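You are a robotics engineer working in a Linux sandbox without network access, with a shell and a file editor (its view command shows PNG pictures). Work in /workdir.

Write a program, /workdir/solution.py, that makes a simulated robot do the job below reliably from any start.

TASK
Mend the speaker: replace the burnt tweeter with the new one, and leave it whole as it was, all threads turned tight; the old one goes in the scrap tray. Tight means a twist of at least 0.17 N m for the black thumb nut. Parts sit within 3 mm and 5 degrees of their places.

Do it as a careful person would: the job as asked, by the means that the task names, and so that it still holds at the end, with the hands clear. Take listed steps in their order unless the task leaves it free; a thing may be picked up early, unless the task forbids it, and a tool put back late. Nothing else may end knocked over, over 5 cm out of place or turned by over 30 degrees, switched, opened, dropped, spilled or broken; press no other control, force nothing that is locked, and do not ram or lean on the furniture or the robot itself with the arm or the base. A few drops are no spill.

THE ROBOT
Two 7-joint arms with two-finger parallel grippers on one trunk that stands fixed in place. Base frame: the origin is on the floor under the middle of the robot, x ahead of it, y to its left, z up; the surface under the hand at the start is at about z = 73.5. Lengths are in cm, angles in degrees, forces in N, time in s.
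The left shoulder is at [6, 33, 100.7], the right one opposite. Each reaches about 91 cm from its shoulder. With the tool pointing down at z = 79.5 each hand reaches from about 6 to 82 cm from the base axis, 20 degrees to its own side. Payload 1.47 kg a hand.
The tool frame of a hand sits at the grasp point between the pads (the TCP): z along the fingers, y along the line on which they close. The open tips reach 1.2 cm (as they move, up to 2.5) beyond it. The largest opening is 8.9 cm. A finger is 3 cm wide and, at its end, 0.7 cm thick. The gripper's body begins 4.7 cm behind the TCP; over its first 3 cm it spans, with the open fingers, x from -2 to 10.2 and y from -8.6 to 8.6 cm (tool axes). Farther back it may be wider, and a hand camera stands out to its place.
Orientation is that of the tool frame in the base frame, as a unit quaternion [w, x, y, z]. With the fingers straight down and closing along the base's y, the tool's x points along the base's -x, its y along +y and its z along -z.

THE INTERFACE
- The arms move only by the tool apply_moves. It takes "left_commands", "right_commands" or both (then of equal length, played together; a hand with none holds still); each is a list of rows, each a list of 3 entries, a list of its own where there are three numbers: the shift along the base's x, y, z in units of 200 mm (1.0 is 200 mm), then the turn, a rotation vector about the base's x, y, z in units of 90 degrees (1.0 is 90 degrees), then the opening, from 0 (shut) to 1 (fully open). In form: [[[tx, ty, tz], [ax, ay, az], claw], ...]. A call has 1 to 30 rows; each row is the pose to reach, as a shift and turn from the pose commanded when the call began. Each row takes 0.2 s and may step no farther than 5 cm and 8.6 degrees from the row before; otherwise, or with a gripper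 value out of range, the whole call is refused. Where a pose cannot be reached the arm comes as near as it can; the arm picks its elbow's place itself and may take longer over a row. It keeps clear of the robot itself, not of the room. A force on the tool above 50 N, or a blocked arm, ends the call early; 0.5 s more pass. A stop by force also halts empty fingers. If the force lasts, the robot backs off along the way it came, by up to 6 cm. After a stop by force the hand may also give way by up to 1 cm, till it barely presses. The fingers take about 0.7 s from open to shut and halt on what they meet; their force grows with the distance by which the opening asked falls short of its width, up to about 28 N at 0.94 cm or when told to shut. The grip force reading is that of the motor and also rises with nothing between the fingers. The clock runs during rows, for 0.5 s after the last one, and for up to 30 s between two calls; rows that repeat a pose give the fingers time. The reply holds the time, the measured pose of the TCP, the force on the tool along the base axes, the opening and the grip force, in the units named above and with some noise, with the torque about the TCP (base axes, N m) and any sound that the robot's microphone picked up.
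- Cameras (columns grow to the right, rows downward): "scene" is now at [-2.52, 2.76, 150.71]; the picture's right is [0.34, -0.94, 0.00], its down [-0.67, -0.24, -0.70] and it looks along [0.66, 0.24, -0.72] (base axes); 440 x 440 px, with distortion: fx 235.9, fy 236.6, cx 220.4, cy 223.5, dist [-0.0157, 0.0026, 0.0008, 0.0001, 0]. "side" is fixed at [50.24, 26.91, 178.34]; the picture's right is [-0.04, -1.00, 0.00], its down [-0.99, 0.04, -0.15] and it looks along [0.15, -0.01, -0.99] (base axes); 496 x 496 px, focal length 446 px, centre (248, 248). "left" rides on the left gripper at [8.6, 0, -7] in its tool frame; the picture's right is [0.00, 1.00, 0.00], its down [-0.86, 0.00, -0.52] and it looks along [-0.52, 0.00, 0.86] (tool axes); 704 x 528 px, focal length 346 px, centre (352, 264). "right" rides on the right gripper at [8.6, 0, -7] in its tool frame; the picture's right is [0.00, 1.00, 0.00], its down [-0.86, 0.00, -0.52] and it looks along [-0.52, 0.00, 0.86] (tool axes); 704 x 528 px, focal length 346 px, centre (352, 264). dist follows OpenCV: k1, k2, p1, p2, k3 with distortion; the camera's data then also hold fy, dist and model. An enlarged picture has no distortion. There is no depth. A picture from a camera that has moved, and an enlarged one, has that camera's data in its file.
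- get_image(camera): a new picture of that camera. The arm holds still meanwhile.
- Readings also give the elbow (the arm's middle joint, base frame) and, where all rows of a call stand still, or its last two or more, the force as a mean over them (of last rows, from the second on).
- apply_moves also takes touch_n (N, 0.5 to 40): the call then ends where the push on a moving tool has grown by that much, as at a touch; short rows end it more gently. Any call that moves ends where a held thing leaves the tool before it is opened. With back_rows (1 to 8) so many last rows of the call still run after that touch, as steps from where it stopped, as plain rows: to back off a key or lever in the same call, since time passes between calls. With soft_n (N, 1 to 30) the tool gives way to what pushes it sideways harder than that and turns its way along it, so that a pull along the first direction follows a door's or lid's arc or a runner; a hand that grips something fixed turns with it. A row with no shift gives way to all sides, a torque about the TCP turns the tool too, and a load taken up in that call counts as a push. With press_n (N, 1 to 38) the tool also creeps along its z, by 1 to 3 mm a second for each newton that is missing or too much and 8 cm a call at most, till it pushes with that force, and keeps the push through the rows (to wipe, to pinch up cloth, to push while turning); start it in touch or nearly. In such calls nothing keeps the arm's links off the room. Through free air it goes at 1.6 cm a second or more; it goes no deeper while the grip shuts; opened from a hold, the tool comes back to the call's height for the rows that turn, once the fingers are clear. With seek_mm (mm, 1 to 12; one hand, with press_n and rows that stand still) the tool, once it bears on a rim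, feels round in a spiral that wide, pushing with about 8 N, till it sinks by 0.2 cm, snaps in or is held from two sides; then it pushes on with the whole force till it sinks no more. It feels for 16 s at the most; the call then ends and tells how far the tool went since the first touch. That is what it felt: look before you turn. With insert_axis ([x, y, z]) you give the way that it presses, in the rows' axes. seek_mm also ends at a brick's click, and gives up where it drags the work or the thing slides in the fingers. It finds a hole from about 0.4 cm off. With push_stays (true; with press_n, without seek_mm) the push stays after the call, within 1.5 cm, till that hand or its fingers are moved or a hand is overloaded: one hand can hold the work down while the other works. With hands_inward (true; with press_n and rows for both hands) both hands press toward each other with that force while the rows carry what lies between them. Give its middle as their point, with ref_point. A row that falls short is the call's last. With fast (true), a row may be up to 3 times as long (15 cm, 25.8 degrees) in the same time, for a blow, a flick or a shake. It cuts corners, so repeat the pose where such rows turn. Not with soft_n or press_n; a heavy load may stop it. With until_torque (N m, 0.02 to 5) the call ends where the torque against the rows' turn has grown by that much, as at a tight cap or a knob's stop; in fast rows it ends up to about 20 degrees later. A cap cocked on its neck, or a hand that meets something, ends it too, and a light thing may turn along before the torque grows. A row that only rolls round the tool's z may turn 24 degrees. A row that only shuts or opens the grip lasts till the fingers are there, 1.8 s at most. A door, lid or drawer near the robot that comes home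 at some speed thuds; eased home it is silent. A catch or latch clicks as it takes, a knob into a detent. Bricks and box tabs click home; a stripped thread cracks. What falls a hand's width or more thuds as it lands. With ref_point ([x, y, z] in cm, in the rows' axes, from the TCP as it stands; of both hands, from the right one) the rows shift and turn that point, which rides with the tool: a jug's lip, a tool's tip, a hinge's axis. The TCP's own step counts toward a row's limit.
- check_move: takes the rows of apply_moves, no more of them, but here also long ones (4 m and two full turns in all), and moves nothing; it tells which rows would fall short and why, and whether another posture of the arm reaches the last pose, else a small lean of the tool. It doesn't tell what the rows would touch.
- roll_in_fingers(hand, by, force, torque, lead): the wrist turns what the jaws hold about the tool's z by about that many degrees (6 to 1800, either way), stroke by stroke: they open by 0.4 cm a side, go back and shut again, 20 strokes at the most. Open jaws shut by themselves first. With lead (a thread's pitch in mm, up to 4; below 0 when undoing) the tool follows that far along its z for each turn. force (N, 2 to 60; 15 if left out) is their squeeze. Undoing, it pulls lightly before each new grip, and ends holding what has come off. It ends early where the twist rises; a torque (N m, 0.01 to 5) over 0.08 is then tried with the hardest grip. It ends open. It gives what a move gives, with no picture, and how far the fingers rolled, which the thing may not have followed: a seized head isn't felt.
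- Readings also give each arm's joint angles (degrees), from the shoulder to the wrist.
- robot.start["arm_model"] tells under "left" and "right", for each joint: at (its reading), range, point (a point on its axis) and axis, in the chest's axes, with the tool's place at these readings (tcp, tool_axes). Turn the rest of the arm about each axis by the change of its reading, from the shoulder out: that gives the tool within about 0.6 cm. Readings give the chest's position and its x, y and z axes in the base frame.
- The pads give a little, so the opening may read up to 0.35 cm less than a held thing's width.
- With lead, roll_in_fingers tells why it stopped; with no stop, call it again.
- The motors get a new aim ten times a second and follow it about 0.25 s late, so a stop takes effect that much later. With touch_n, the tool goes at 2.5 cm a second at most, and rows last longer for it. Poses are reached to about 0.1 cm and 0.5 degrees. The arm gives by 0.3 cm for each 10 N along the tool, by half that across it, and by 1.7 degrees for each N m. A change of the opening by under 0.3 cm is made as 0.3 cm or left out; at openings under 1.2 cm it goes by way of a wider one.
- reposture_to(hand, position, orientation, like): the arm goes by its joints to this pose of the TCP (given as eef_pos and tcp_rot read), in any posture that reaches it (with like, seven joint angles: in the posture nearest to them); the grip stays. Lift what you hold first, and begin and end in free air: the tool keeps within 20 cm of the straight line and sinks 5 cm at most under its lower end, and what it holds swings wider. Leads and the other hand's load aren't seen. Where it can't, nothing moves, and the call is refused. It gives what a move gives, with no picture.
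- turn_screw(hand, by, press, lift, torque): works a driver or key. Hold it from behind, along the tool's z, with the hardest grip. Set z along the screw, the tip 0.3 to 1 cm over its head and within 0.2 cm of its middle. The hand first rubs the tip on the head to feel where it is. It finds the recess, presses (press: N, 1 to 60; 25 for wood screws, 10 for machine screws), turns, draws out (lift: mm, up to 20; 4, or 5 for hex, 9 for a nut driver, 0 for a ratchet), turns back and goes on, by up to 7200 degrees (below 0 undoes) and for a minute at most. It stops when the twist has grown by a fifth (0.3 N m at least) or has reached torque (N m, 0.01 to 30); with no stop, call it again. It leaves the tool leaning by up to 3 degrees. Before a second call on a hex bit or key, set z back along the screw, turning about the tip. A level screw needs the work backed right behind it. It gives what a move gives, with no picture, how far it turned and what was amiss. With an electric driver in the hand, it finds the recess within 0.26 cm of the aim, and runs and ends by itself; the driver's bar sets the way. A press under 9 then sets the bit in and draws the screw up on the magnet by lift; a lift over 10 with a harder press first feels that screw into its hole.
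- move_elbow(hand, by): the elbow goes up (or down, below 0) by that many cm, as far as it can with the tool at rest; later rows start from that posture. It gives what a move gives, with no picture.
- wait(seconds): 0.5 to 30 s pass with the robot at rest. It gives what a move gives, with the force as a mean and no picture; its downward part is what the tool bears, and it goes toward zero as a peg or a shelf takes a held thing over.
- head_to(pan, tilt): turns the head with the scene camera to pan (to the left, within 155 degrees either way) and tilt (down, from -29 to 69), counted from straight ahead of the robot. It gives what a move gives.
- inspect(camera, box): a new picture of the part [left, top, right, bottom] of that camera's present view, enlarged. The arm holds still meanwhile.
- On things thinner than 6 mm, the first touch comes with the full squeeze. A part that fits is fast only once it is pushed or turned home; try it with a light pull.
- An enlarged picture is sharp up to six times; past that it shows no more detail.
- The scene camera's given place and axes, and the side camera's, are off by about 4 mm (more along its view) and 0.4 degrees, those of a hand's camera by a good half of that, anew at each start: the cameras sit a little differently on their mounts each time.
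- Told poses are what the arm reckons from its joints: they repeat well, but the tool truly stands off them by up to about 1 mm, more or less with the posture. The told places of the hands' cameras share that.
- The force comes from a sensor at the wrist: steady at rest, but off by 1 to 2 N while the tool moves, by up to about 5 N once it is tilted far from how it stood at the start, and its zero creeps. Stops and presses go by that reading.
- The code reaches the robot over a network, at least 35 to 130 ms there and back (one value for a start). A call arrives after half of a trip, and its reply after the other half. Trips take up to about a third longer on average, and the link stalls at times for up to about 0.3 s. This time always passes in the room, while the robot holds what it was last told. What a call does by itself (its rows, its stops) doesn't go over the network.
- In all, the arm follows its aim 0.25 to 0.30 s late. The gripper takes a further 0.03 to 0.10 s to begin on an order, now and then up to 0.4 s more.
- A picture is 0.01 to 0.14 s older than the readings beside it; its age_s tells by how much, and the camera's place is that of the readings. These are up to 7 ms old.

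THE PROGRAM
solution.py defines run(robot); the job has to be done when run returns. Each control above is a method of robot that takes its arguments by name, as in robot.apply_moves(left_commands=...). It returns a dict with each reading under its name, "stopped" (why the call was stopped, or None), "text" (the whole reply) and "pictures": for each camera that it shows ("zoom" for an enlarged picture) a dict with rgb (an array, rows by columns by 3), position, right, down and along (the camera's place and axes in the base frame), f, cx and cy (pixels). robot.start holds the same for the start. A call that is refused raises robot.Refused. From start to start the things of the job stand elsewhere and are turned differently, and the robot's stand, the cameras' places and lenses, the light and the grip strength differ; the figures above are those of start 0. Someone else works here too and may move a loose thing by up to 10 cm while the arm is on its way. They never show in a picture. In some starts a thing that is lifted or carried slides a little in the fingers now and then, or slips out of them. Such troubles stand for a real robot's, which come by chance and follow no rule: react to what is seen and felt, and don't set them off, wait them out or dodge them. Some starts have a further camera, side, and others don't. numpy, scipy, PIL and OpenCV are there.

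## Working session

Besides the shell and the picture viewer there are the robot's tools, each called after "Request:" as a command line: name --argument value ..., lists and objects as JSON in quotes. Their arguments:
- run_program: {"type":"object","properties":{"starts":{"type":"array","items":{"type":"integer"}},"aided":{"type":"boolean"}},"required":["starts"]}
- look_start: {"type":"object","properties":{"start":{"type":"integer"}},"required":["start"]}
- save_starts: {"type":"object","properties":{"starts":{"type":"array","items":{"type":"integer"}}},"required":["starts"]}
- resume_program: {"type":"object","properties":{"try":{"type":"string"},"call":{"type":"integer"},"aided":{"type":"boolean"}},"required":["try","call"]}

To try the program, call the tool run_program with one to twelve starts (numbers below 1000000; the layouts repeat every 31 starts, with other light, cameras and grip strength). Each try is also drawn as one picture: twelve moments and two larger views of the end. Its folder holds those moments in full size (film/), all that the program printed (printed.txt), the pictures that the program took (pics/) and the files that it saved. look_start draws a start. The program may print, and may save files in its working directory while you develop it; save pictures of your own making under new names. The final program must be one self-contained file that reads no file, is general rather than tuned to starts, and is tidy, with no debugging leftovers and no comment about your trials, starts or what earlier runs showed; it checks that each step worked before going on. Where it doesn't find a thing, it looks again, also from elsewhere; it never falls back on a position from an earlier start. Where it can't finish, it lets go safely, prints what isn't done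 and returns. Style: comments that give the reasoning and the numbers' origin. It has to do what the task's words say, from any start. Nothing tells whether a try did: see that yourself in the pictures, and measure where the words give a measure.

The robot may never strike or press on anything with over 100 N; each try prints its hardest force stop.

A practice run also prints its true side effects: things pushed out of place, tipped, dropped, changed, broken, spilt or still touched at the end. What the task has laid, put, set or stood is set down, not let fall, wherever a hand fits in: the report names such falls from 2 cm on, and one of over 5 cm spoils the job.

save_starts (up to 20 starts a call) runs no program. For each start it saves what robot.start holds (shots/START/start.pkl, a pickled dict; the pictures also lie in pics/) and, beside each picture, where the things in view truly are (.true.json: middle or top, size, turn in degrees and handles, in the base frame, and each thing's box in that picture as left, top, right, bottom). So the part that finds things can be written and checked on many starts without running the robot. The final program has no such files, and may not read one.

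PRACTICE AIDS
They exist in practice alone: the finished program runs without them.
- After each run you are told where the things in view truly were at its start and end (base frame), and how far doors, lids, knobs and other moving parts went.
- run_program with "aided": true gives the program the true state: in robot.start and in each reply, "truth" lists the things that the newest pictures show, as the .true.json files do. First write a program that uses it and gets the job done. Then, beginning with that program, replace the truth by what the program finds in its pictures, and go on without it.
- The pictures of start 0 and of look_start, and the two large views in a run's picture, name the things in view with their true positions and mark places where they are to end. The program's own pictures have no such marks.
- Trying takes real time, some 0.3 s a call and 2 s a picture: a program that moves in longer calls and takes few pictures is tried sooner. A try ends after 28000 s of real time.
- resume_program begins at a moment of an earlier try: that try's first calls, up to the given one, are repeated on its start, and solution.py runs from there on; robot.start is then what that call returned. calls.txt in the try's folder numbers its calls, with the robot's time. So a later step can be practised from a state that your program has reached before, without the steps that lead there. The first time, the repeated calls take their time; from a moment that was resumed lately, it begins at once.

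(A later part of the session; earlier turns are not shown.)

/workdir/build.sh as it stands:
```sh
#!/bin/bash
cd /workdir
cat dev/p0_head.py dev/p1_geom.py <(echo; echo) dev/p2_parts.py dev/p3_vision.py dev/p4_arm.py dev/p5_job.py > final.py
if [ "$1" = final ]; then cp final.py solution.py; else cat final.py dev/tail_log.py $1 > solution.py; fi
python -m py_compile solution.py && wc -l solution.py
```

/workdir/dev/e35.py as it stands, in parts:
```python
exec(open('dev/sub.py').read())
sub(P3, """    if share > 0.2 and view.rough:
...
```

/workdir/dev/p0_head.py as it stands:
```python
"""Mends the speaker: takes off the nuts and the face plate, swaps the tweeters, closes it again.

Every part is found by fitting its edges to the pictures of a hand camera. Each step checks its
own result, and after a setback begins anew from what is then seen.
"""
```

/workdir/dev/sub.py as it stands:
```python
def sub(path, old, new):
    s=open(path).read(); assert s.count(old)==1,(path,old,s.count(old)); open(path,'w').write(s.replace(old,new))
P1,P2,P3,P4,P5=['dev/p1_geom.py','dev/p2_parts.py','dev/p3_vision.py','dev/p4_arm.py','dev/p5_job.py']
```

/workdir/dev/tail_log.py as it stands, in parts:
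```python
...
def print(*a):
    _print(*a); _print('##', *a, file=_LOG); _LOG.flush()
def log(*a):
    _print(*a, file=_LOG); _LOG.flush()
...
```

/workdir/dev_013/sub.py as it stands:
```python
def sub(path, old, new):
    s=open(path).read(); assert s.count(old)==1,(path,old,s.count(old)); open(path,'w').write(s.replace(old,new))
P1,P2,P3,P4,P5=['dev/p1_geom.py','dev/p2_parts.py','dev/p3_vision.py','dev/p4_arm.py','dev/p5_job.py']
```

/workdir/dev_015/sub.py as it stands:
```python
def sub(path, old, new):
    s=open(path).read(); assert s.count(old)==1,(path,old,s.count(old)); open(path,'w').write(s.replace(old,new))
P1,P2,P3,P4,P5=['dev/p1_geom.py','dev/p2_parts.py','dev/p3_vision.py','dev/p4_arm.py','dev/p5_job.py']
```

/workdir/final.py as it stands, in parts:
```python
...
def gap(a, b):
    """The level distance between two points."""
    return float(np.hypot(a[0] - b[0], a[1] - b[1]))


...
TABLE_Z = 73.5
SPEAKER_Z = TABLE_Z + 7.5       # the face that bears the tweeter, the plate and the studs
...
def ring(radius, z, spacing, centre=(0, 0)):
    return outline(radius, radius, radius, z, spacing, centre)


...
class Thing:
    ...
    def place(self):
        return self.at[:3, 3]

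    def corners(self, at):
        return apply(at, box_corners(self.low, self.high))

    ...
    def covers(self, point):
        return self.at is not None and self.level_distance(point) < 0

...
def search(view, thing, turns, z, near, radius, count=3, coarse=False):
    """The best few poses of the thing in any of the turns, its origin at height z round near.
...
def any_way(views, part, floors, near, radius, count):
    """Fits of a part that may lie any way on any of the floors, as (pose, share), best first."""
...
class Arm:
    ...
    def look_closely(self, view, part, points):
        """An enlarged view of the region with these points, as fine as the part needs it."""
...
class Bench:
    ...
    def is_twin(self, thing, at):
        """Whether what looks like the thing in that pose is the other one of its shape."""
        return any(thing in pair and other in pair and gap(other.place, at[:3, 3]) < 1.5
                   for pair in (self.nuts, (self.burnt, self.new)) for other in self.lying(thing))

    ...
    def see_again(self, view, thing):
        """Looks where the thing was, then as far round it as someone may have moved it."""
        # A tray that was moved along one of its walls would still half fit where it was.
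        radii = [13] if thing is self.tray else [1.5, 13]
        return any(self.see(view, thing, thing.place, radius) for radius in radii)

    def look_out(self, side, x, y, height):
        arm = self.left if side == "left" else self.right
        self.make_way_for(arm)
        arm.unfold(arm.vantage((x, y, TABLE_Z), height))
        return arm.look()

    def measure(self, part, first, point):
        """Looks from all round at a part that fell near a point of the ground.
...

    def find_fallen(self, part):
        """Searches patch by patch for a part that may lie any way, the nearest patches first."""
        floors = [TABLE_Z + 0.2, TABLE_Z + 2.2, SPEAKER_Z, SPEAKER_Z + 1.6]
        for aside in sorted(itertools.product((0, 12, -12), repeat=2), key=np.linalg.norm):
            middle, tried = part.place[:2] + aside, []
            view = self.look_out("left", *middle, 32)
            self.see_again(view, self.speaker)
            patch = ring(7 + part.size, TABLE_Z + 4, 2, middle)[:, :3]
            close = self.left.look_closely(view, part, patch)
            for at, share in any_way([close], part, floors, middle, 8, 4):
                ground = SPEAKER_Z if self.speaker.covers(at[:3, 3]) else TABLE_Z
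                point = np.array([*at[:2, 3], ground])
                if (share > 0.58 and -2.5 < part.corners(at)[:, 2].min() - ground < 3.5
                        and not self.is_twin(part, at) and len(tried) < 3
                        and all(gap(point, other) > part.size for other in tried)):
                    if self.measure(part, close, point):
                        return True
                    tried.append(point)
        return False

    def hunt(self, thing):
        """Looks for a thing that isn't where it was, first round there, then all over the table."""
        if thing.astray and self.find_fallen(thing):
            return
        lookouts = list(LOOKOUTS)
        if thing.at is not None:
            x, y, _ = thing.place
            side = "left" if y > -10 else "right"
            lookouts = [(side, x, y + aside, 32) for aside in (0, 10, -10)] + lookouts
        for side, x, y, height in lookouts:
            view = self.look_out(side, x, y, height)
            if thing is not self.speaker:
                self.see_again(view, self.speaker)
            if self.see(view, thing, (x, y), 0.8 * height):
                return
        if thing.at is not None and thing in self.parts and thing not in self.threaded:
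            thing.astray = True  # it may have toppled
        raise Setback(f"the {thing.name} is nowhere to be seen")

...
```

```bash
cd /workdir && cat > /tmp/e.py <<'EOF'
exec(open('dev/sub.py').read())
s=open(P5).read()
a=s.index("    def find_fallen(self, part):"); b=s.index("    def hunt(self, thing):")
new='''    def try_finds(self, part, finds):
        """Measures at the first few finds that lie apart. True if one of them is the part."""
        tried = []
        for _, view, point in finds:
            if len(tried) < 4 and all(gap(point, other) > part.size for other in tried):
                if self.measure(part, view, point):
                    return True
                tried.append(point)
        return False

    def find_fallen(self, part):
        """Searches patch by patch for a part that may lie any way, the nearest patches first."""
        floors, doubtful = [TABLE_Z + 0.2, TABLE_Z + 2.2, SPEAKER_Z, SPEAKER_Z + 1.6], []
        for aside in sorted(itertools.product((0, 12, -12), repeat=2), key=np.linalg.norm):
            middle, likely = part.place[:2] + aside, []
            view = self.look_out("left", *middle, 32)
            self.see_again(view, self.speaker)
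            patch = ring(7 + part.size, TABLE_Z + 4, 2, middle)[:, :3]
            close = self.left.look_closely(view, part, patch)
            for at, share in any_way([close], part, floors, middle, 8, 4):
                ground = SPEAKER_Z if self.speaker.covers(at[:3, 3]) else TABLE_Z
                over_ground = part.corners(at)[:, 2].min() - ground
                if share > 0.4 and -2.5 < over_ground < 3.5 and not self.is_twin(part, at):
                    find = share, close, np.array([*at[:2, 3], ground])
                    (likely if share > 0.58 else doubtful).append(find)
            if self.try_finds(part, likely):
                return True
        # In a single view, a part on its side may fit no better than a look-alike does.
        return self.try_finds(part, sorted(doubtful, key=lambda find: -find[0]))

'''
open(P5,'w').write(s[:a]+new+s[b:])
EOF
python /tmp/e.py && ./build.sh && awk 'length>100' final.py
```

```text
1687 solution.py
```

Request:
run_program --starts '[218,224,225,226,227,228,229,230,232,240,241,249]'

```text
start 218: the program ran to its end; ended at 671 s after 382 calls; force stops 0; side effects: none; picture: runs/033_start218/film.png
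truly, at the start (base frame, cm): cherry wall speaker middle [67.3, 21.6, 78.3], turned -40.0 degrees; new tweeter middle [57.4, 1.5, 75.1], turned 39.0 degrees; aluminium face plate middle [62.1, 26.0, 81.7], turned -40.0 degrees; black thumb nut middle [59.2, 22.5, 83.1], turned -40.0 degrees; black thumb nut middle [65.0, 29.4, 83.1], turned -40.0 degrees; burnt tweeter middle [62.1, 26.0, 80.8], turned -40.0 degrees; scrap top [66.0, 44.5, 73.9], turned -90.0 degrees
truly, at the end (base frame, cm): cherry wall speaker middle [67.2, 21.7, 78.3], turned -41.0 degrees; new tweeter middle [62.1, 26.1, 80.8], turned 118.0 degrees; aluminium face plate middle [62.1, 26.1, 81.7], turned -41.0 degrees; black thumb nut middle [59.1, 22.8, 83.1], turned 88.0 degrees; black thumb nut middle [65.1, 29.5, 83.1], turned 77.0 degrees; burnt tweeter middle [66.0, 44.4, 75.5], turned -30.0 degrees; scrap top [66.0, 44.5, 73.9], turned -90.0 degrees; scrap tray middle [66.0, 44.5, 74.7], turned -90.0 degrees
Done: find the speaker, the tray and the new tweeter.
Done: measure the speaker.
Done: take off the near nut.
Done: take off the far nut.
Done: take off the face plate.
Done: put the burnt tweeter in the scrap tray.
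Done: put the new tweeter in.
Done: put the face plate back.
Done: screw the far nut tight.
Done: screw the near nut tight.
Done: slide the speaker back.

start 224: the program ran to its end; ended at 680 s after 386 calls; force stops 0; side effects: none; picture: runs/033_start224/film.png
truly, at the start (base frame, cm): cherry wall speaker middle [65.8, 5.5, 78.3], turned -102.0 degrees; new tweeter middle [57.1, -19.6, 75.1], turned -148.0 degrees; aluminium face plate middle [67.2, 12.1, 81.7], turned -102.0 degrees; black thumb nut middle [62.8, 13.1, 83.1], turned -102.0 degrees; black thumb nut middle [71.6, 11.2, 83.1], turned -102.0 degrees; burnt tweeter middle [67.2, 12.1, 80.8], turned -102.0 degrees; scrap top [66.0, 39.5, 73.9], turned -90.0 degrees; scrap tray middle [66.0, 39.5, 74.7], turned -90.0 degrees
truly, at the end (base frame, cm): cherry wall speaker middle [65.7, 5.7, 78.3], turned -102.0 degrees; new tweeter middle [67.2, 12.3, 80.8], turned -114.0 degrees; aluminium face plate middle [67.2, 12.3, 81.7], turned -102.0 degrees; black thumb nut middle [62.7, 13.2, 83.1], turned 112.0 degrees; black thumb nut middle [71.5, 11.4, 83.1], turned 124.0 degrees; burnt tweeter middle [66.1, 39.3, 75.5], turned -80.0 degrees; scrap top [66.0, 39.5, 73.9], turned -90.0 degrees; scrap tray middle [66.0, 39.5, 74.7], turned -90.0 degrees
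Done: find the speaker, the tray and the new tweeter.
Done: measure the speaker.
Done: take off the near nut.
Done: take off the far nut.
Done: take off the face plate.
Done: put the burnt tweeter in the scrap tray.
Done: put the new tweeter in.
Done: put the face plate back.
Done: screw the far nut tight.
Done: screw the near nut tight.
Done: slide the speaker back.

start 225: the program ran to its end; ended at 823 s after 456 calls; force stops 0; side effects: none; picture: runs/033_start225/film.png
truly, at the start (base frame, cm): cherry wall speaker middle [70.2, 15.0, 78.3], turned -144.0 degrees; new tweeter middle [73.7, -14.7, 75.1], turned 12.0 degrees; aluminium face plate middle [75.7, 19.0, 81.7], turned -144.0 degrees; black thumb nut middle [73.1, 22.6, 83.1], turned -144.0 degrees; black thumb nut middle [78.3, 15.3, 83.1], turned -144.0 degrees; burnt tweeter middle [75.7, 19.0, 80.8], turned -144.0 degrees; scrap top [66.0, 44.5, 73.9], turned -90.0 degrees; scrap tray middle [66.0, 44.5, 74.7], turned -90.0 degrees
truly, at the end (base frame, cm): cherry wall speaker middle [69.6, 15.5, 78.3], turned -145.0 degrees; new tweeter middle [75.0, 19.4, 80.8], turned 7.0 degrees; aluminium face plate middle [75.1, 19.4, 81.7], turned -144.0 degrees; black thumb nut middle [72.5, 23.1, 83.1], turned -36.0 degrees; black thumb nut middle [77.7, 15.7, 83.1], turned -22.0 degrees; burnt tweeter middle [65.9, 44.7, 75.5], turned -114.0 degrees; scrap top [66.0, 44.5, 73.9], turned -90.0 degrees; scrap tray middle [66.0, 44.5, 74.7], turned -90.0 degrees; leaflet middle [98.6, -7.0, 86.8], turned 90.0 degrees
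Done: find the speaker, the tray and the new tweeter.
Done: measure the speaker.
Done: take off the near nut.
Done: take off the far nut.
Done: take off the face plate.
Done: put the burnt tweeter in the scrap tray.
Trouble: the new tweeter slipped out of the fingers.
Done: put the new tweeter in.
Done: put the face plate back.
Done: screw the far nut tight.
Done: screw the near nut tight.
Done: slide the speaker back.

start 226: the program ran to its end; ended at 894 s after 524 calls; force stops 0; side effects: none; picture: runs/033_start226/film.png
truly, at the start (base frame, cm): cherry wall speaker middle [65.0, 1.2, 78.3], turned -117.0 degrees; new tweeter middle [58.5, -19.0, 75.1], turned 25.0 degrees; aluminium face plate middle [68.1, 7.3, 81.7], turned -117.0 degrees; black thumb nut middle [64.1, 9.3, 83.1], turned -117.0 degrees; black thumb nut middle [72.1, 5.3, 83.1], turned -117.0 degrees; burnt tweeter middle [68.1, 7.3, 80.8], turned -117.0 degrees; scrap top [66.0, 39.5, 73.9], turned -90.0 degrees; scrap tray middle [66.0, 39.5, 74.7], turned -90.0 degrees
truly, at the end (base frame, cm): cherry wall speaker middle [64.6, 1.8, 78.3], turned -116.0 degrees; new tweeter middle [67.5, 7.9, 80.8], turned 48.0 degrees; aluminium face plate middle [67.6, 7.9, 81.7], turned -116.0 degrees; black thumb nut middle [63.5, 9.9, 83.1], turned -35.0 degrees; black thumb nut middle [71.6, 5.9, 83.1], turned -38.0 degrees; burnt tweeter middle [66.1, 39.3, 75.5], turned -77.0 degrees; scrap top [66.0, 39.5, 73.9], turned -90.0 degrees; scrap tray middle [66.0, 39.5, 74.7], turned -90.0 degrees; leaflet middle [98.6, -12.0, 86.8], turned 90.0 degrees
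Done: find the speaker, the tray and the new tweeter.
Done: measure the speaker.
Done: take off the near nut.
Done: take off the far nut.
Trouble: the face plate slipped out of the fingers.
Done: take off the face plate.
Done: put the burnt tweeter in the scrap tray.
Trouble: the new tweeter slipped out of the fingers.
Done: put the new tweeter in.
Trouble: the face plate slipped out of the fingers.
Done: put the face plate back.
Done: screw the far nut tight.
Done: screw the near nut tight.
Done: slide the speaker back.

start 227: the program ran to its end; ended at 692 s after 408 calls; force stops 0; side effects: none; picture: runs/033_start227/film.png
truly, at the start (base frame, cm): cherry wall speaker middle [70.9, 27.3, 78.3], turned -54.0 degrees; new tweeter middle [58.6, 0.9, 75.1], turned 156.0 degrees; aluminium face plate middle [66.9, 32.8, 81.7], turned -54.0 degrees; black thumb nut middle [63.3, 30.2, 83.1], turned -54.0 degrees; black thumb nut middle [70.5, 35.5, 83.1], turned -54.0 degrees; burnt tweeter middle [66.9, 32.8, 80.8], turned -54.0 degrees; scrap top [66.0, 49.5, 73.9], turned -90.0 degrees; scrap tray middle [66.0, 49.5, 74.7], turned -90.0 degrees
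truly, at the end (base frame, cm): cherry wall speaker middle [71.0, 27.6, 78.3], turned -55.0 degrees; new tweeter middle [67.0, 33.1, 80.8], turned -138.0 degrees; aluminium face plate middle [67.0, 33.1, 81.7], turned -55.0 degrees; black thumb nut middle [63.4, 30.5, 83.1], turned 100.0 degrees; black thumb nut middle [70.7, 35.7, 83.1], turned 59.0 degrees; burnt tweeter middle [66.0, 49.4, 75.5], turned -38.0 degrees; scrap top [66.0, 49.5, 73.9], turned -90.0 degrees; scrap tray middle [66.0, 49.5, 74.7], turned -90.0 degrees
Done: find the speaker, the tray and the new tweeter.
Done: measure the speaker.
Done: take off the near nut.
Done: take off the far nut.
Done: take off the face plate.
Done: put the burnt tweeter in the scrap tray.
Done: put the new tweeter in.
Done: put the face plate back.
Done: screw the far nut tight.
Done: screw the near nut tight.
Done: slide the speaker back.

start 228: the program ran to its end; ended at 725 s after 406 calls; force stops 0; side effects: none; picture: runs/033_start228/film.png
truly, at the start (base frame, cm): cherry wall speaker middle [71.6, 18.5, 78.3], turned -46.0 degrees; new tweeter middle [78.8, -3.6, 75.1], turned 167.0 degrees; aluminium face plate middle [66.9, 23.4, 81.7], turned -46.0 degrees; black thumb nut middle [63.7, 20.2, 83.1], turned -46.0 degrees; black thumb nut middle [70.2, 26.5, 83.1], turned -46.0 degrees; burnt tweeter middle [66.9, 23.4, 80.8], turned -46.0 degrees; scrap top [71.0, 44.5, 73.9], turned -90.0 degrees
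truly, at the end (base frame, cm): cherry wall speaker middle [71.6, 18.6, 78.3], turned -47.0 degrees; new tweeter middle [66.9, 23.6, 80.8], turned -111.0 degrees; aluminium face plate middle [67.0, 23.5, 81.7], turned -47.0 degrees; black thumb nut middle [63.6, 20.5, 83.1], turned 93.0 degrees; black thumb nut middle [70.2, 26.6, 83.1], turned 72.0 degrees; burnt tweeter middle [70.9, 44.4, 75.5], turned -36.0 degrees; scrap top [71.0, 44.5, 73.9], turned -90.0 degrees; scrap tray middle [71.0, 44.5, 74.7], turned -90.0 degrees
Done: find the speaker, the tray and the new tweeter.
Done: measure the speaker.
Done: take off the near nut.
Done: take off the far nut.
Done: take off the face plate.
Done: put the burnt tweeter in the scrap tray.
Done: put the new tweeter in.
Done: put the face plate back.
Done: screw the far nut tight.
Done: screw the near nut tight.
Done: slide the speaker back.

start 229: the program ran to its end; ended at 808 s after 453 calls; force stops 0; side effects: none; picture: runs/033_start229/film.png
truly, at the start (base frame, cm): cherry wall speaker middle [74.6, 19.6, 78.3], turned -64.0 degrees; new tweeter middle [75.2, -2.3, 75.1], turned 137.0 degrees; aluminium face plate middle [71.7, 25.7, 81.7], turned -64.0 degrees; black thumb nut middle [67.6, 23.7, 83.1], turned -64.0 degrees; black thumb nut middle [75.7, 27.7, 83.1], turned -64.0 degrees; burnt tweeter middle [71.7, 25.7, 80.8], turned -64.0 degrees; scrap top [71.0, 44.5, 73.9], turned -90.0 degrees; scrap tray middle [71.0, 44.5, 74.7], turned -90.0 degrees
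truly, at the end (base frame, cm): cherry wall speaker middle [74.6, 19.7, 78.3], turned -65.0 degrees; new tweeter middle [71.7, 25.9, 80.8], turned -129.0 degrees; aluminium face plate middle [71.8, 25.9, 81.7], turned -65.0 degrees; black thumb nut middle [67.7, 24.0, 83.1], turned 67.0 degrees; black thumb nut middle [75.8, 27.8, 83.1], turned 43.0 degrees; burnt tweeter middle [71.0, 44.6, 75.5], turned -54.0 degrees; scrap top [71.1, 44.5, 73.9], turned -90.0 degrees; scrap tray middle [71.1, 44.5, 74.7], turned -90.0 degrees; leaflet middle [103.9, 44.0, 86.8], turned -94.0 degrees
Done: find the speaker, the tray and the new tweeter.
Done: measure the speaker.
Done: take off the near nut.
Done: take off the far nut.
Done: take off the face plate.
Done: put the burnt tweeter in the scrap tray.
Trouble: the new tweeter slipped out of the fingers.
Done: put the new tweeter in.
Done: put the face plate back.
Done: screw the far nut tight.
Trouble: the near nut slipped out of the fingers.
Done: screw the near nut tight.
Done: slide the speaker back.

start 230: the program ran to its end; ended at 733 s after 429 calls; force stops 0; side effects: none; picture: runs/033_start230/film.png
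truly, at the start (base frame, cm): cherry wall speaker middle [71.4, 14.5, 78.3], turned -108.0 degrees; new tweeter middle [69.8, -15.8, 75.1], turned 138.0 degrees; aluminium face plate middle [73.5, 20.9, 81.7], turned -108.0 degrees; black thumb nut middle [69.3, 22.4, 83.1], turned -108.0 degrees; black thumb nut middle [77.8, 19.5, 83.1], turned -108.0 degrees; burnt tweeter middle [73.5, 20.9, 80.8], turned -108.0 degrees; scrap top [66.0, 39.5, 73.9], turned -90.0 degrees; scrap tray middle [66.0, 39.5, 74.7], turned -90.0 degrees
truly, at the end (base frame, cm): cherry wall speaker middle [70.7, 15.1, 78.3], turned -109.0 degrees; new tweeter middle [72.8, 21.6, 80.8], turned 158.0 degrees; aluminium face plate middle [72.9, 21.5, 81.7], turned -108.0 degrees; black thumb nut middle [68.6, 23.0, 83.1], turned 3.0 degrees; black thumb nut middle [77.2, 20.1, 83.1], turned 28.0 degrees; burnt tweeter middle [66.4, 39.3, 75.5], turned -83.0 degrees; scrap top [66.0, 39.5, 73.9], turned -90.0 degrees; scrap tray middle [66.0, 39.5, 74.7], turned -90.0 degrees; leaflet middle [95.4, 35.6, 86.8], turned -89.0 degrees
Done: find the speaker, the tray and the new tweeter.
Done: measure the speaker.
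Done: take off the near nut.
Done: take off the far nut.
Done: take off the face plate.
Done: put the burnt tweeter in the scrap tray.
Done: put the new tweeter in.
Done: put the face plate back.
Done: screw the far nut tight.
Done: screw the near nut tight.
Done: slide the speaker back.

start 232: the program ran to its end; ended at 701 s after 400 calls; force stops 0; side effects: none; picture: runs/033_start232/film.png
truly, at the start (base frame, cm): cherry wall speaker middle [73.6, 16.3, 78.3], turned -58.0 degrees; new tweeter middle [62.9, -14.3, 75.1], turned 89.0 degrees; aluminium face plate middle [70.0, 22.0, 81.7], turned -58.0 degrees; black thumb nut middle [66.2, 19.7, 83.1], turned -58.0 degrees; black thumb nut middle [73.8, 24.4, 83.1], turned -58.0 degrees; burnt tweeter middle [70.0, 22.0, 80.8], turned -58.0 degrees; scrap top [66.0, 39.5, 73.9], turned -90.0 degrees
truly, at the end (base frame, cm): cherry wall speaker middle [73.6, 16.4, 78.3], turned -59.0 degrees; new tweeter middle [70.1, 22.3, 80.8], turned 172.0 degrees; aluminium face plate middle [70.1, 22.4, 81.7], turned -60.0 degrees; black thumb nut middle [66.2, 20.0, 83.1], turned 78.0 degrees; black thumb nut middle [74.0, 24.6, 83.1], turned 66.0 degrees; burnt tweeter middle [66.1, 39.4, 75.5], turned -37.0 degrees; scrap top [66.0, 39.5, 73.9], turned -90.0 degrees; scrap tray middle [66.0, 39.5, 74.7], turned -90.0 degrees
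Done: find the speaker, the tray and the new tweeter.
Done: measure the speaker.
Done: take off the near nut.
Done: take off the far nut.
Done: take off the face plate.
Done: put the burnt tweeter in the scrap tray.
Done: put the new tweeter in.
Done: put the face plate back.
Done: screw the far nut tight.
Done: screw the near nut tight.
Done: slide the speaker back.

start 240: the program ran to its end; ended at 797 s after 457 calls; force stops 0; side effects: none; picture: runs/033_start240/film.png
truly, at the start (base frame, cm): cherry wall speaker middle [74.2, 13.5, 78.3], turned -60.0 degrees; new tweeter middle [68.1, -9.4, 75.1], turned -29.0 degrees; aluminium face plate middle [70.8, 19.4, 81.7], turned -60.0 degrees; black thumb nut middle [66.9, 17.2, 83.1], turned -60.0 degrees; black thumb nut middle [74.7, 21.7, 83.1], turned -60.0 degrees; burnt tweeter middle [70.8, 19.4, 80.8], turned -60.0 degrees; scrap top [71.0, 39.5, 73.9], turned -90.0 degrees; scrap tray middle [71.0, 39.5, 74.7], turned -90.0 degrees
truly, at the end (base frame, cm): cherry wall speaker middle [74.0, 13.6, 78.3], turned -60.0 degrees; new tweeter middle [70.7, 19.4, 80.8], turned 37.0 degrees; aluminium face plate middle [70.7, 19.4, 81.7], turned -59.0 degrees; black thumb nut middle [66.7, 17.2, 83.1], turned 80.0 degrees; black thumb nut middle [74.5, 21.7, 83.1], turned 78.0 degrees; burnt tweeter middle [71.4, 39.3, 75.5], turned -39.0 degrees; scrap top [71.0, 39.5, 73.9], turned -90.0 degrees; scrap tray middle [71.0, 39.5, 74.7], turned -90.0 degrees
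Done: find the speaker, the tray and the new tweeter.
Done: measure the speaker.
Done: take off the near nut.
Done: take off the far nut.
Done: take off the face plate.
Done: put the burnt tweeter in the scrap tray.
Trouble: the new tweeter slipped out of the fingers.
Trouble: the new tweeter slipped out of the fingers.
Done: put the new tweeter in.
Done: put the face plate back.
Done: screw the far nut tight.
Done: screw the near nut tight.
Done: slide the speaker back.

start 241: the program ran to its end; ended at 750 s after 428 calls; force stops 0; side effects: none; picture: runs/033_start241/film.png
truly, at the start (base frame, cm): cherry wall speaker middle [68.9, 5.5, 78.3], turned -98.0 degrees; new tweeter middle [72.7, -13.5, 75.1], turned -158.0 degrees; aluminium face plate middle [69.9, 12.2, 81.7], turned -98.0 degrees; black thumb nut middle [65.4, 12.9, 83.1], turned -98.0 degrees; black thumb nut middle [74.3, 11.6, 83.1], turned -98.0 degrees; burnt tweeter middle [69.9, 12.2, 80.8], turned -98.0 degrees; scrap top [66.0, 39.5, 73.9], turned -90.0 degrees; scrap tray middle [66.0, 39.5, 74.7], turned -90.0 degrees
truly, at the end (base frame, cm): cherry wall speaker middle [68.2, 6.0, 78.3], turned -97.0 degrees; new tweeter middle [69.1, 12.8, 80.8], turned -79.0 degrees; aluminium face plate middle [69.1, 12.8, 81.7], turned -97.0 degrees; black thumb nut middle [64.6, 13.3, 83.1], turned -34.0 degrees; black thumb nut middle [73.6, 12.2, 83.1], turned 5.0 degrees; burnt tweeter middle [66.1, 39.6, 75.5], turned -75.0 degrees; scrap top [66.0, 39.5, 73.9], turned -90.0 degrees; scrap tray middle [66.0, 39.5, 74.7], turned -90.0 degrees; leaflet middle [97.7, 36.4, 86.8], turned -82.0 degrees; leaflet middle [98.6, -12.0, 86.8], turned 90.0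 degrees
Done: find the speaker, the tray and the new tweeter.
Done: measure the speaker.
Done: take off the near nut.
Done: take off the far nut.
Done: take off the face plate.
Done: put the burnt tweeter in the scrap tray.
Done: put the new tweeter in.
Done: put the face plate back.
Done: screw the far nut tight.
Done: screw the near nut tight.
Done: slide the speaker back.

start 249: the program ran to its end; ended at 692 s after 382 calls; force stops 0; side effects: none; picture: runs/033_start249/film.png
truly, at the start (base frame, cm): cherry wall speaker middle [67.3, 21.6, 78.3], turned -40.0 degrees; new tweeter middle [57.4, 1.5, 75.1], turned 39.0 degrees; aluminium face plate middle [62.1, 26.0, 81.7], turned -40.0 degrees; black thumb nut middle [59.2, 22.5, 83.1], turned -40.0 degrees; black thumb nut middle [65.0, 29.4, 83.1], turned -40.0 degrees; burnt tweeter middle [62.1, 26.0, 80.8], turned -40.0 degrees; scrap top [66.0, 44.5, 73.9], turned -90.0 degrees; scrap tray middle [66.0, 44.5, 74.7], turned -90.0 degrees
truly, at the end (base frame, cm): cherry wall speaker middle [67.2, 21.7, 78.3], turned -41.0 degrees; new tweeter middle [62.1, 26.1, 80.8], turned 118.0 degrees; aluminium face plate middle [62.1, 26.1, 81.7], turned -41.0 degrees; black thumb nut middle [59.1, 22.8, 83.1], turned 83.0 degrees; black thumb nut middle [65.1, 29.5, 83.1], turned 72.0 degrees; burnt tweeter middle [66.1, 44.3, 75.5], turned -30.0 degrees; scrap top [66.0, 44.5, 73.9], turned -90.0 degrees; scrap tray middle [66.0, 44.5, 74.7], turned -90.0 degrees
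Done: find the speaker, the tray and the new tweeter.
Done: measure the speaker.
Done: take off the near nut.
Done: take off the far nut.
Done: take off the face plate.
Done: put the burnt tweeter in the scrap tray.
Done: put the new tweeter in.
Done: put the face plate back.
Done: screw the far nut tight.
Done: screw the near nut tight.
Done: slide the speaker back.
```

```bash
cd /workdir && cat dev/x_slip.py; cat dev/marg.py | head -30; python - <<'EOF'
import glob,re
for r in sorted(glob.glob('/workdir/runs/03[123]_*')):
    out=[];cur=None
    for l in open(r+'/log.txt'):
        if 'move<tighten' in l: cur=[]; out.append(cur); idle=float(re.search(r' T (\S+)',l)[1])
        elif 'roll<tighten' in l: cur.append(float(re.search(r' T (\S+)',l)[1])-idle)
    print(r[-12:],[round(sorted(c[1:])[-3],2) for c in out],end='; ')
EOF
```

```text
import zlib
def run(robot):
    rob = _Rob(robot)
    rng = np.random.default_rng(zlib.crc32(np.asarray(robot.start['pictures']['scene']['rgb']).tobytes()) + SEED)
    hold0, pick0, done = Bench.check_hold, Bench.pick_up, []
    def slip(b, arm, where):
        part = arm.load
        if len(done) >= 4 or part in done or rng.random() > 0.28: return
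        done.append(part); p = arm.aim[:3, 3].copy()
        free = where == 'hover' and b.speaker.level_distance(p) > 3 and part is not b.plate and p[0] > 60
        tilt = rng.choice([45, 60, 80]) if free and rng.random() < 0.8 else 0
        log('SLIP', rob.n, part.name, where, tilt); _print('SLIP', part.name, where, tilt)
        if tilt:
            arm.move(hand_pose((p[0], p[1], 90), arm.bearing(p), tilt)); arm.move(shifted(arm.aim, (0, 0, -8 if tilt < 70 else -5)), 1.0)
        else:
            a = rng.uniform(0, 6.3); r = rng.uniform(0, 1.2)
            arm.move(shifted(arm.aim, (0, 0, rng.uniform(0.3, 1.5)))); arm.move(shifted(arm.aim, (r * np.cos(a), r * np.sin(a), 0)))
        arm.load = None; arm.play([(STILL, STILL, part.claw)] * 5); arm.set_claw(0.0); part.astray = True
        raise Setback(f"the {part.name} slipped out of the fingers")
    def check_hold(self, arm):
        slip(self, arm, 'hover'); return hold0(self, arm)
    def pick_up(self, part):
        arm = pick0(self, part); slip(self, arm, 'lift'); return arm
    Bench.check_hold, Bench.pick_up = check_hold, pick_up
    _run(rob)
SEED = 0
import re,glob,sys
for f in sorted(glob.glob(f'runs/{sys.argv[1]}/log.txt')):
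    L=open(f).read().split('\n'); tw=[]; cur=[]; sh={}; fal={}; fmax=0; seek=0; held=[]
    for i,l in enumerate(L):
        if 'roll<tighten' in l: cur.append(float(re.search(r' T (\S+)',l)[1]))
        elif cur: tw.append((sorted(cur)[-3],cur[-1])); cur=[]
        m=re.match(r'    see (.*?) ([\d.]+) (True|False) .*?\[([\d., ]*)\] (\[.*?\])? ?TRUE',l)
        if m:
            k=m[1].split()[-1]; v=re.findall(r'\[([\d., ]*)\]',l[l.index(m[3]):l.index('TRUE')])
            if m[3]=='True':
                v=[float(x) for x in v[-1].split(',')]; sh[k]=min(sh.get(k,1),max(v))
            else: fal[k]=fal.get(k,0)+1
        m=re.search(r'F \[(.*?)\]',l)
        if m: fmax=max(fmax,sum(float(x)**2 for x in m[1].split(','))**.5)
        if re.match(r'\d+ t\S+ seat<',l): seek+=1
    print(f.split('/')[1],tw,sh,'miss',fal,'F',round(fmax),'seek',seek)
031_start200 [0.3, 0.38]; 031_start201 [0.36, 0.37]; 031_start202 [0.34, 0.31]; 031_start203 [0.36, 0.37]; 031_start204 [0.36, 0.41]; 031_start205 [0.4, 0.4]; 031_start206 [0.35, 0.38]; 031_start207 [0.41, 0.38]; 031_start208 [0.35, 0.24]; 031_start209 [0.31, 0.37]; 031_start210 [0.35, 0.28]; 031_start211 [0.36, 0.34]; 032_start212 [0.37, 0.34]; 032_start213 [0.39, 0.34]; 032_start214 [0.39, 0.38]; 032_start215 [0.34, 0.36]; 032_start216 [0.34, 0.37]; 032_start217 [0.37, 0.33]; 032_start218 [0.4, 0.41]; 032_start219 [0.4, 0.24]; 032_start220 [0.31, 0.3]; 032_start221 [0.37, 0.37]; 032_start222 [0.35, 0.35]; 032_start223 [0.38, 0.36]; 033_start218 [0.42, 0.38]; 033_start224 [0.38, 0.35]; 033_start225 [0.32, 0.38]; 033_start226 [0.33, 0.4]; 033_start227 [0.37, 0.33]; 033_start228 [0.39, 0.33]; 033_start229 [0.33, 0.36]; 033_start230 [0.3, 0.36]; 033_start232 [0.33, 0.35]; 033_start240 [0.25, 0.25]; 033_start241 [0.4, 0.32]; 033_start249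 [0.36, 0.36]; 
```

```bash
cd /workdir && sed -i 's/^SEED = 0/SEED = 1/' dev/x_slip.py && ./build.sh dev/x_slip.py; rm -f runs/00*/q*.pkl runs/01[0-7]*/q*.pkl 2>/dev/null
```

```text
1713 solution.py
```

Request:
run_program --starts '[0,8,9,16,22,30]' --aided true

```text
start 0: the program ran to its end; ended at 1099 s after 571 calls; force stops 0; side effects: none; picture: runs/034_start0/film.png
truly, at the start (base frame, cm): cherry wall speaker middle [67.3, 26.4, 78.3], turned -111.0 degrees; new tweeter middle [66.0, 2.5, 75.1], turned 76.0 degrees; aluminium face plate middle [69.7, 32.8, 81.7], turned -111.0 degrees; black thumb nut middle [65.5, 34.4, 83.1], turned -111.0 degrees; black thumb nut middle [73.9, 31.2, 83.1], turned -111.0 degrees; burnt tweeter middle [69.7, 32.8, 80.8], turned -111.0 degrees; scrap top [66.0, 49.5, 73.9], turned -90.0 degrees; scrap tray middle [66.0, 49.5, 74.7], turned -90.0 degrees
truly, at the end (base frame, cm): cherry wall speaker middle [67.2, 26.5, 78.3], turned -111.0 degrees; new tweeter middle [69.6, 32.9, 80.8], turned -14.0 degrees; aluminium face plate middle [69.6, 32.8, 81.7], turned -111.0 degrees; black thumb nut middle [65.4, 34.5, 83.1], turned 138.0 degrees; black thumb nut middle [73.8, 31.3, 83.1], turned 150.0 degrees; burnt tweeter middle [66.0, 49.4, 75.5], turned -138.0 degrees; scrap top [66.0, 49.5, 73.9], turned -90.0 degrees; scrap tray middle [66.0, 49.5, 74.7], turned -90.0 degrees; leaflet middle [95.0, 49.9, 86.8], turned -87.0 degrees
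Done: find the speaker, the tray and the new tweeter.
Done: measure the speaker.
Done: take off the near nut.
Done: take off the far nut.
Done: take off the face plate.
SLIP burnt tweeter hover 80
Trouble: the burnt tweeter slipped out of the fingers.
Done: put the burnt tweeter in the scrap tray.
SLIP new tweeter hover 0
Trouble: the new tweeter slipped out of the fingers.
Done: put the new tweeter in.
SLIP face plate hover 0
Trouble: the face plate slipped out of the fingers.
Done: put the face plate back.
SLIP far nut hover 0
Trouble: the far nut slipped out of the fingers.
Done: screw the far nut tight.
Done: screw the near nut tight.
Done: slide the speaker back.

start 8: the program ran to its end; ended at 1024 s after 530 calls; force stops 0; side effects: none; picture: runs/034_start8/film.png
truly, at the start (base frame, cm): cherry wall speaker middle [70.2, 15.0, 78.3], turned -144.0 degrees; new tweeter middle [73.7, -14.7, 75.1], turned 12.0 degrees; aluminium face plate middle [75.7, 19.0, 81.7], turned -144.0 degrees; black thumb nut middle [73.1, 22.6, 83.1], turned -144.0 degrees; black thumb nut middle [78.3, 15.3, 83.1], turned -144.0 degrees; burnt tweeter middle [75.7, 19.0, 80.8], turned -144.0 degrees; scrap top [66.0, 44.5, 73.9], turned -90.0 degrees
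truly, at the end (base frame, cm): cherry wall speaker middle [69.4, 15.2, 78.3], turned -143.0 degrees; new tweeter middle [74.8, 19.3, 80.8], turned 42.0 degrees; aluminium face plate middle [74.9, 19.3, 81.7], turned -143.0 degrees; black thumb nut middle [72.2, 22.9, 83.1], turned -29.0 degrees; black thumb nut middle [77.6, 15.7, 83.1], turned -20.0 degrees; burnt tweeter middle [66.0, 44.4, 75.5], turned -97.0 degrees; scrap top [66.0, 44.5, 73.9], turned -90.0 degrees; scrap tray middle [66.0, 44.5, 74.7], turned -90.0 degrees; leaflet middle [98.6, -7.0, 86.8], turned 90.0 degrees
Done: find the speaker, the tray and the new tweeter.
Done: measure the speaker.
Done: take off the near nut.
Trouble: the far nut slipped out of the fingers.
Done: take off the far nut.
SLIP face plate hover 0
Trouble: the face plate slipped out of the fingers.
Done: take off the face plate.
SLIP burnt tweeter hover 45
Trouble: the burnt tweeter slipped out of the fingers.
Done: put the burnt tweeter in the scrap tray.
SLIP new tweeter hover 0
Trouble: the new tweeter slipped out of the fingers.
Done: put the new tweeter in.
Done: put the face plate back.
Done: screw the far nut tight.
Done: screw the near nut tight.
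Done: slide the speaker back.

start 9: the program ran to its end; ended at 730 s after 401 calls; force stops 0; side effects: none; picture: runs/034_start9/film.png
truly, at the start (base frame, cm): cherry wall speaker middle [65.0, 1.2, 78.3], turned -117.0 degrees; new tweeter middle [58.5, -19.0, 75.1], turned 25.0 degrees; aluminium face plate middle [68.1, 7.3, 81.7], turned -117.0 degrees; black thumb nut middle [64.1, 9.3, 83.1], turned -117.0 degrees; black thumb nut middle [72.1, 5.3, 83.1], turned -117.0 degrees; burnt tweeter middle [68.1, 7.3, 80.8], turned -117.0 degrees; scrap top [66.0, 39.5, 73.9], turned -90.0 degrees; scrap tray middle [66.0, 39.5, 74.7], turned -90.0 degrees
truly, at the end (base frame, cm): cherry wall speaker middle [64.0, 2.0, 78.3], turned -114.0 degrees; new tweeter middle [58.5, -19.0, 75.1], turned 25.0 degrees; aluminium face plate middle [66.7, 8.2, 81.7], turned -114.0 degrees; black thumb nut middle [56.4, 18.0, 74.2], turned -153.0 degrees; black thumb nut middle [70.8, 6.4, 83.1], turned -114.0 degrees; burnt tweeter middle [66.7, 8.2, 80.8], turned -114.0 degrees; scrap top [66.0, 39.5, 73.9], turned -90.0 degrees; scrap tray middle [66.0, 39.5, 74.7], turned -90.0 degrees
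Done: find the speaker, the tray and the new tweeter.
Done: measure the speaker.
SLIP near nut lift 0
Trouble: the near nut slipped out of the fingers.
Trouble: the near nut doesn't stay where it is seen.
Trouble: the near nut doesn't stay where it is seen.
Trouble: the near nut doesn't stay where it is seen.
Trouble: the near nut doesn't stay where it is seen.
Trouble: the near nut doesn't stay where it is seen.
Trouble: the near nut doesn't stay where it is seen.
Trouble: the near nut doesn't stay where it is seen.
Not done: take off the near nut; take off the far nut; take off the face plate; put the burnt tweeter in the scrap tray; put the new tweeter in; put the face plate back; screw the far nut tight; screw the near nut tight; slide the speaker back

start 16: the program ran to its end; ended at 4545 s after 1967 calls; force stops 0; side effects: none; picture: runs/034_start16/film.png
truly, at the start (base frame, cm): cherry wall speaker middle [66.2, 15.9, 78.3], turned -128.0 degrees; new tweeter middle [67.4, -4.3, 75.1], turned 169.0 degrees; aluminium face plate middle [70.4, 21.3, 81.7], turned -128.0 degrees; black thumb nut middle [66.8, 24.1, 83.1], turned -128.0 degrees; black thumb nut middle [73.9, 18.5, 83.1], turned -128.0 degrees; burnt tweeter middle [70.4, 21.3, 80.8], turned -128.0 degrees; scrap top [66.0, 39.5, 73.9], turned -90.0 degrees
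truly, at the end (base frame, cm): cherry wall speaker middle [66.2, 16.0, 78.3], turned -128.0 degrees; new tweeter middle [70.3, 21.4, 80.8], turned 163.0 degrees; aluminium face plate middle [70.4, 21.4, 81.7], turned -128.0 degrees; black thumb nut middle [67.0, 51.5, 74.2], turned 9.0 degrees; black thumb nut middle [57.4, -5.6, 74.7], turned 53.0 degrees; burnt tweeter middle [65.9, 39.4, 75.5], turned -140.0 degrees; scrap top [66.0, 39.5, 73.9], turned -90.0 degrees
Done: find the speaker, the tray and the new tweeter.
Done: measure the speaker.
Done: take off the near nut.
Done: take off the far nut.
SLIP face plate hover 0
Trouble: the face plate slipped out of the fingers.
Done: take off the face plate.
SLIP burnt tweeter lift 0
Trouble: the burnt tweeter slipped out of the fingers.
Done: put the burnt tweeter in the scrap tray.
SLIP new tweeter lift 0
Trouble: the new tweeter slipped out of the fingers.
Done: put the new tweeter in.
Done: put the face plate back.
SLIP far nut lift 0
Trouble: the far nut slipped out of the fingers.
Trouble: the far nut is nowhere to be seen.
Trouble: the far nut is nowhere to be seen.
Trouble: the far nut is nowhere to be seen.
Trouble: the far nut is nowhere to be seen.
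Trouble: the far nut is nowhere to be seen.
Trouble: the far nut is nowhere to be seen.
Trouble: the far nut is nowhere to be seen.
Not done: screw the far nut tight; screw the near nut tight; slide the speaker back

start 22: the program ran to its end; ended at 939 s after 521 calls; force stops 0; side effects: none; picture: runs/034_start22/film.png
truly, at the start (base frame, cm): cherry wall speaker middle [69.9, 18.3, 78.3], turned -151.0 degrees; new tweeter middle [67.4, -12.4, 75.1], turned 80.0 degrees; aluminium face plate middle [75.8, 21.5, 81.7], turned -151.0 degrees; black thumb nut middle [73.7, 25.5, 83.1], turned -151.0 degrees; black thumb nut middle [78.0, 17.6, 83.1], turned -151.0 degrees; burnt tweeter middle [75.8, 21.6, 80.8], turned -151.0 degrees; scrap top [66.0, 39.5, 73.9], turned -90.0 degrees; scrap tray middle [66.0, 39.5, 74.7], turned -90.0 degrees
truly, at the end (base frame, cm): cherry wall speaker middle [69.1, 18.9, 78.3], turned -153.0 degrees; new tweeter middle [75.1, 22.1, 80.8], turned 109.0 degrees; aluminium face plate middle [75.2, 22.1, 81.7], turned -153.0 degrees; black thumb nut middle [73.1, 26.0, 83.1], turned 100.0 degrees; black thumb nut middle [77.2, 18.1, 83.1], turned -36.0 degrees; burnt tweeter middle [65.9, 39.6, 75.5], turned 171.0 degrees; scrap top [66.0, 39.5, 73.9], turned -90.0 degrees; scrap tray middle [66.0, 39.5, 74.7], turned -90.0 degrees; leaflet middle [99.9, 43.5, 86.8], turned -86.0 degrees
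Done: find the speaker, the tray and the new tweeter.
Done: measure the speaker.
Done: take off the near nut.
Done: take off the far nut.
Done: take off the face plate.
SLIP burnt tweeter lift 0
Trouble: the burnt tweeter slipped out of the fingers.
Done: put the burnt tweeter in the scrap tray.
SLIP new tweeter hover 0
Trouble: the new tweeter slipped out of the fingers.
Done: put the new tweeter in.
Done: put the face plate back.
Done: screw the far nut tight.
Done: screw the near nut tight.
Done: slide the speaker back.

start 30: the program ran to its end; ended at 1813 s after 865 calls; force stops 0; side effects: none; picture: runs/034_start30/film.png
truly, at the start (base frame, cm): cherry wall speaker middle [74.5, 15.0, 78.3], turned -104.0 degrees; new tweeter middle [55.3, 0.4, 75.1], turned 95.0 degrees; aluminium face plate middle [76.1, 21.6, 81.7], turned -104.0 degrees; black thumb nut middle [71.7, 22.7, 83.1], turned -104.0 degrees; black thumb nut middle [80.5, 20.5, 83.1], turned -104.0 degrees; burnt tweeter middle [76.1, 21.6, 80.8], turned -104.0 degrees; scrap top [66.0, 39.5, 73.9], turned -90.0 degrees; scrap tray middle [66.0, 39.5, 74.7], turned -90.0 degrees
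truly, at the end (base frame, cm): cherry wall speaker middle [73.7, 15.3, 78.3], turned -105.0 degrees; new tweeter middle [75.4, 21.9, 80.8], turned 96.0 degrees; aluminium face plate middle [75.5, 21.9, 81.7], turned -105.0 degrees; black thumb nut middle [71.1, 23.1, 83.1], turned 10.0 degrees; black thumb nut middle [79.8, 20.8, 83.1], turned 93.0 degrees; burnt tweeter middle [66.0, 39.6, 75.5], turned -77.0 degrees; scrap top [66.0, 39.5, 73.9], turned -90.0 degrees; scrap tray middle [66.0, 39.5, 74.7], turned -90.0 degrees; leaflet middle [98.6, 39.5, 86.8], turned -83.0 degrees
Done: find the speaker, the tray and the new tweeter.
Done: measure the speaker.
SLIP near nut hover 45
Trouble: the near nut slipped out of the fingers.
Done: take off the near nut.
SLIP far nut lift 0
Trouble: the far nut slipped out of the fingers.
Done: take off the far nut.
SLIP face plate lift 0
Trouble: the face plate slipped out of the fingers.
Done: take off the face plate.
Done: put the burnt tweeter in the scrap tray.
Done: put the new tweeter in.
Done: put the face plate back.
Done: screw the far nut tight.
Done: screw the near nut tight.
Done: slide the speaker back.
```

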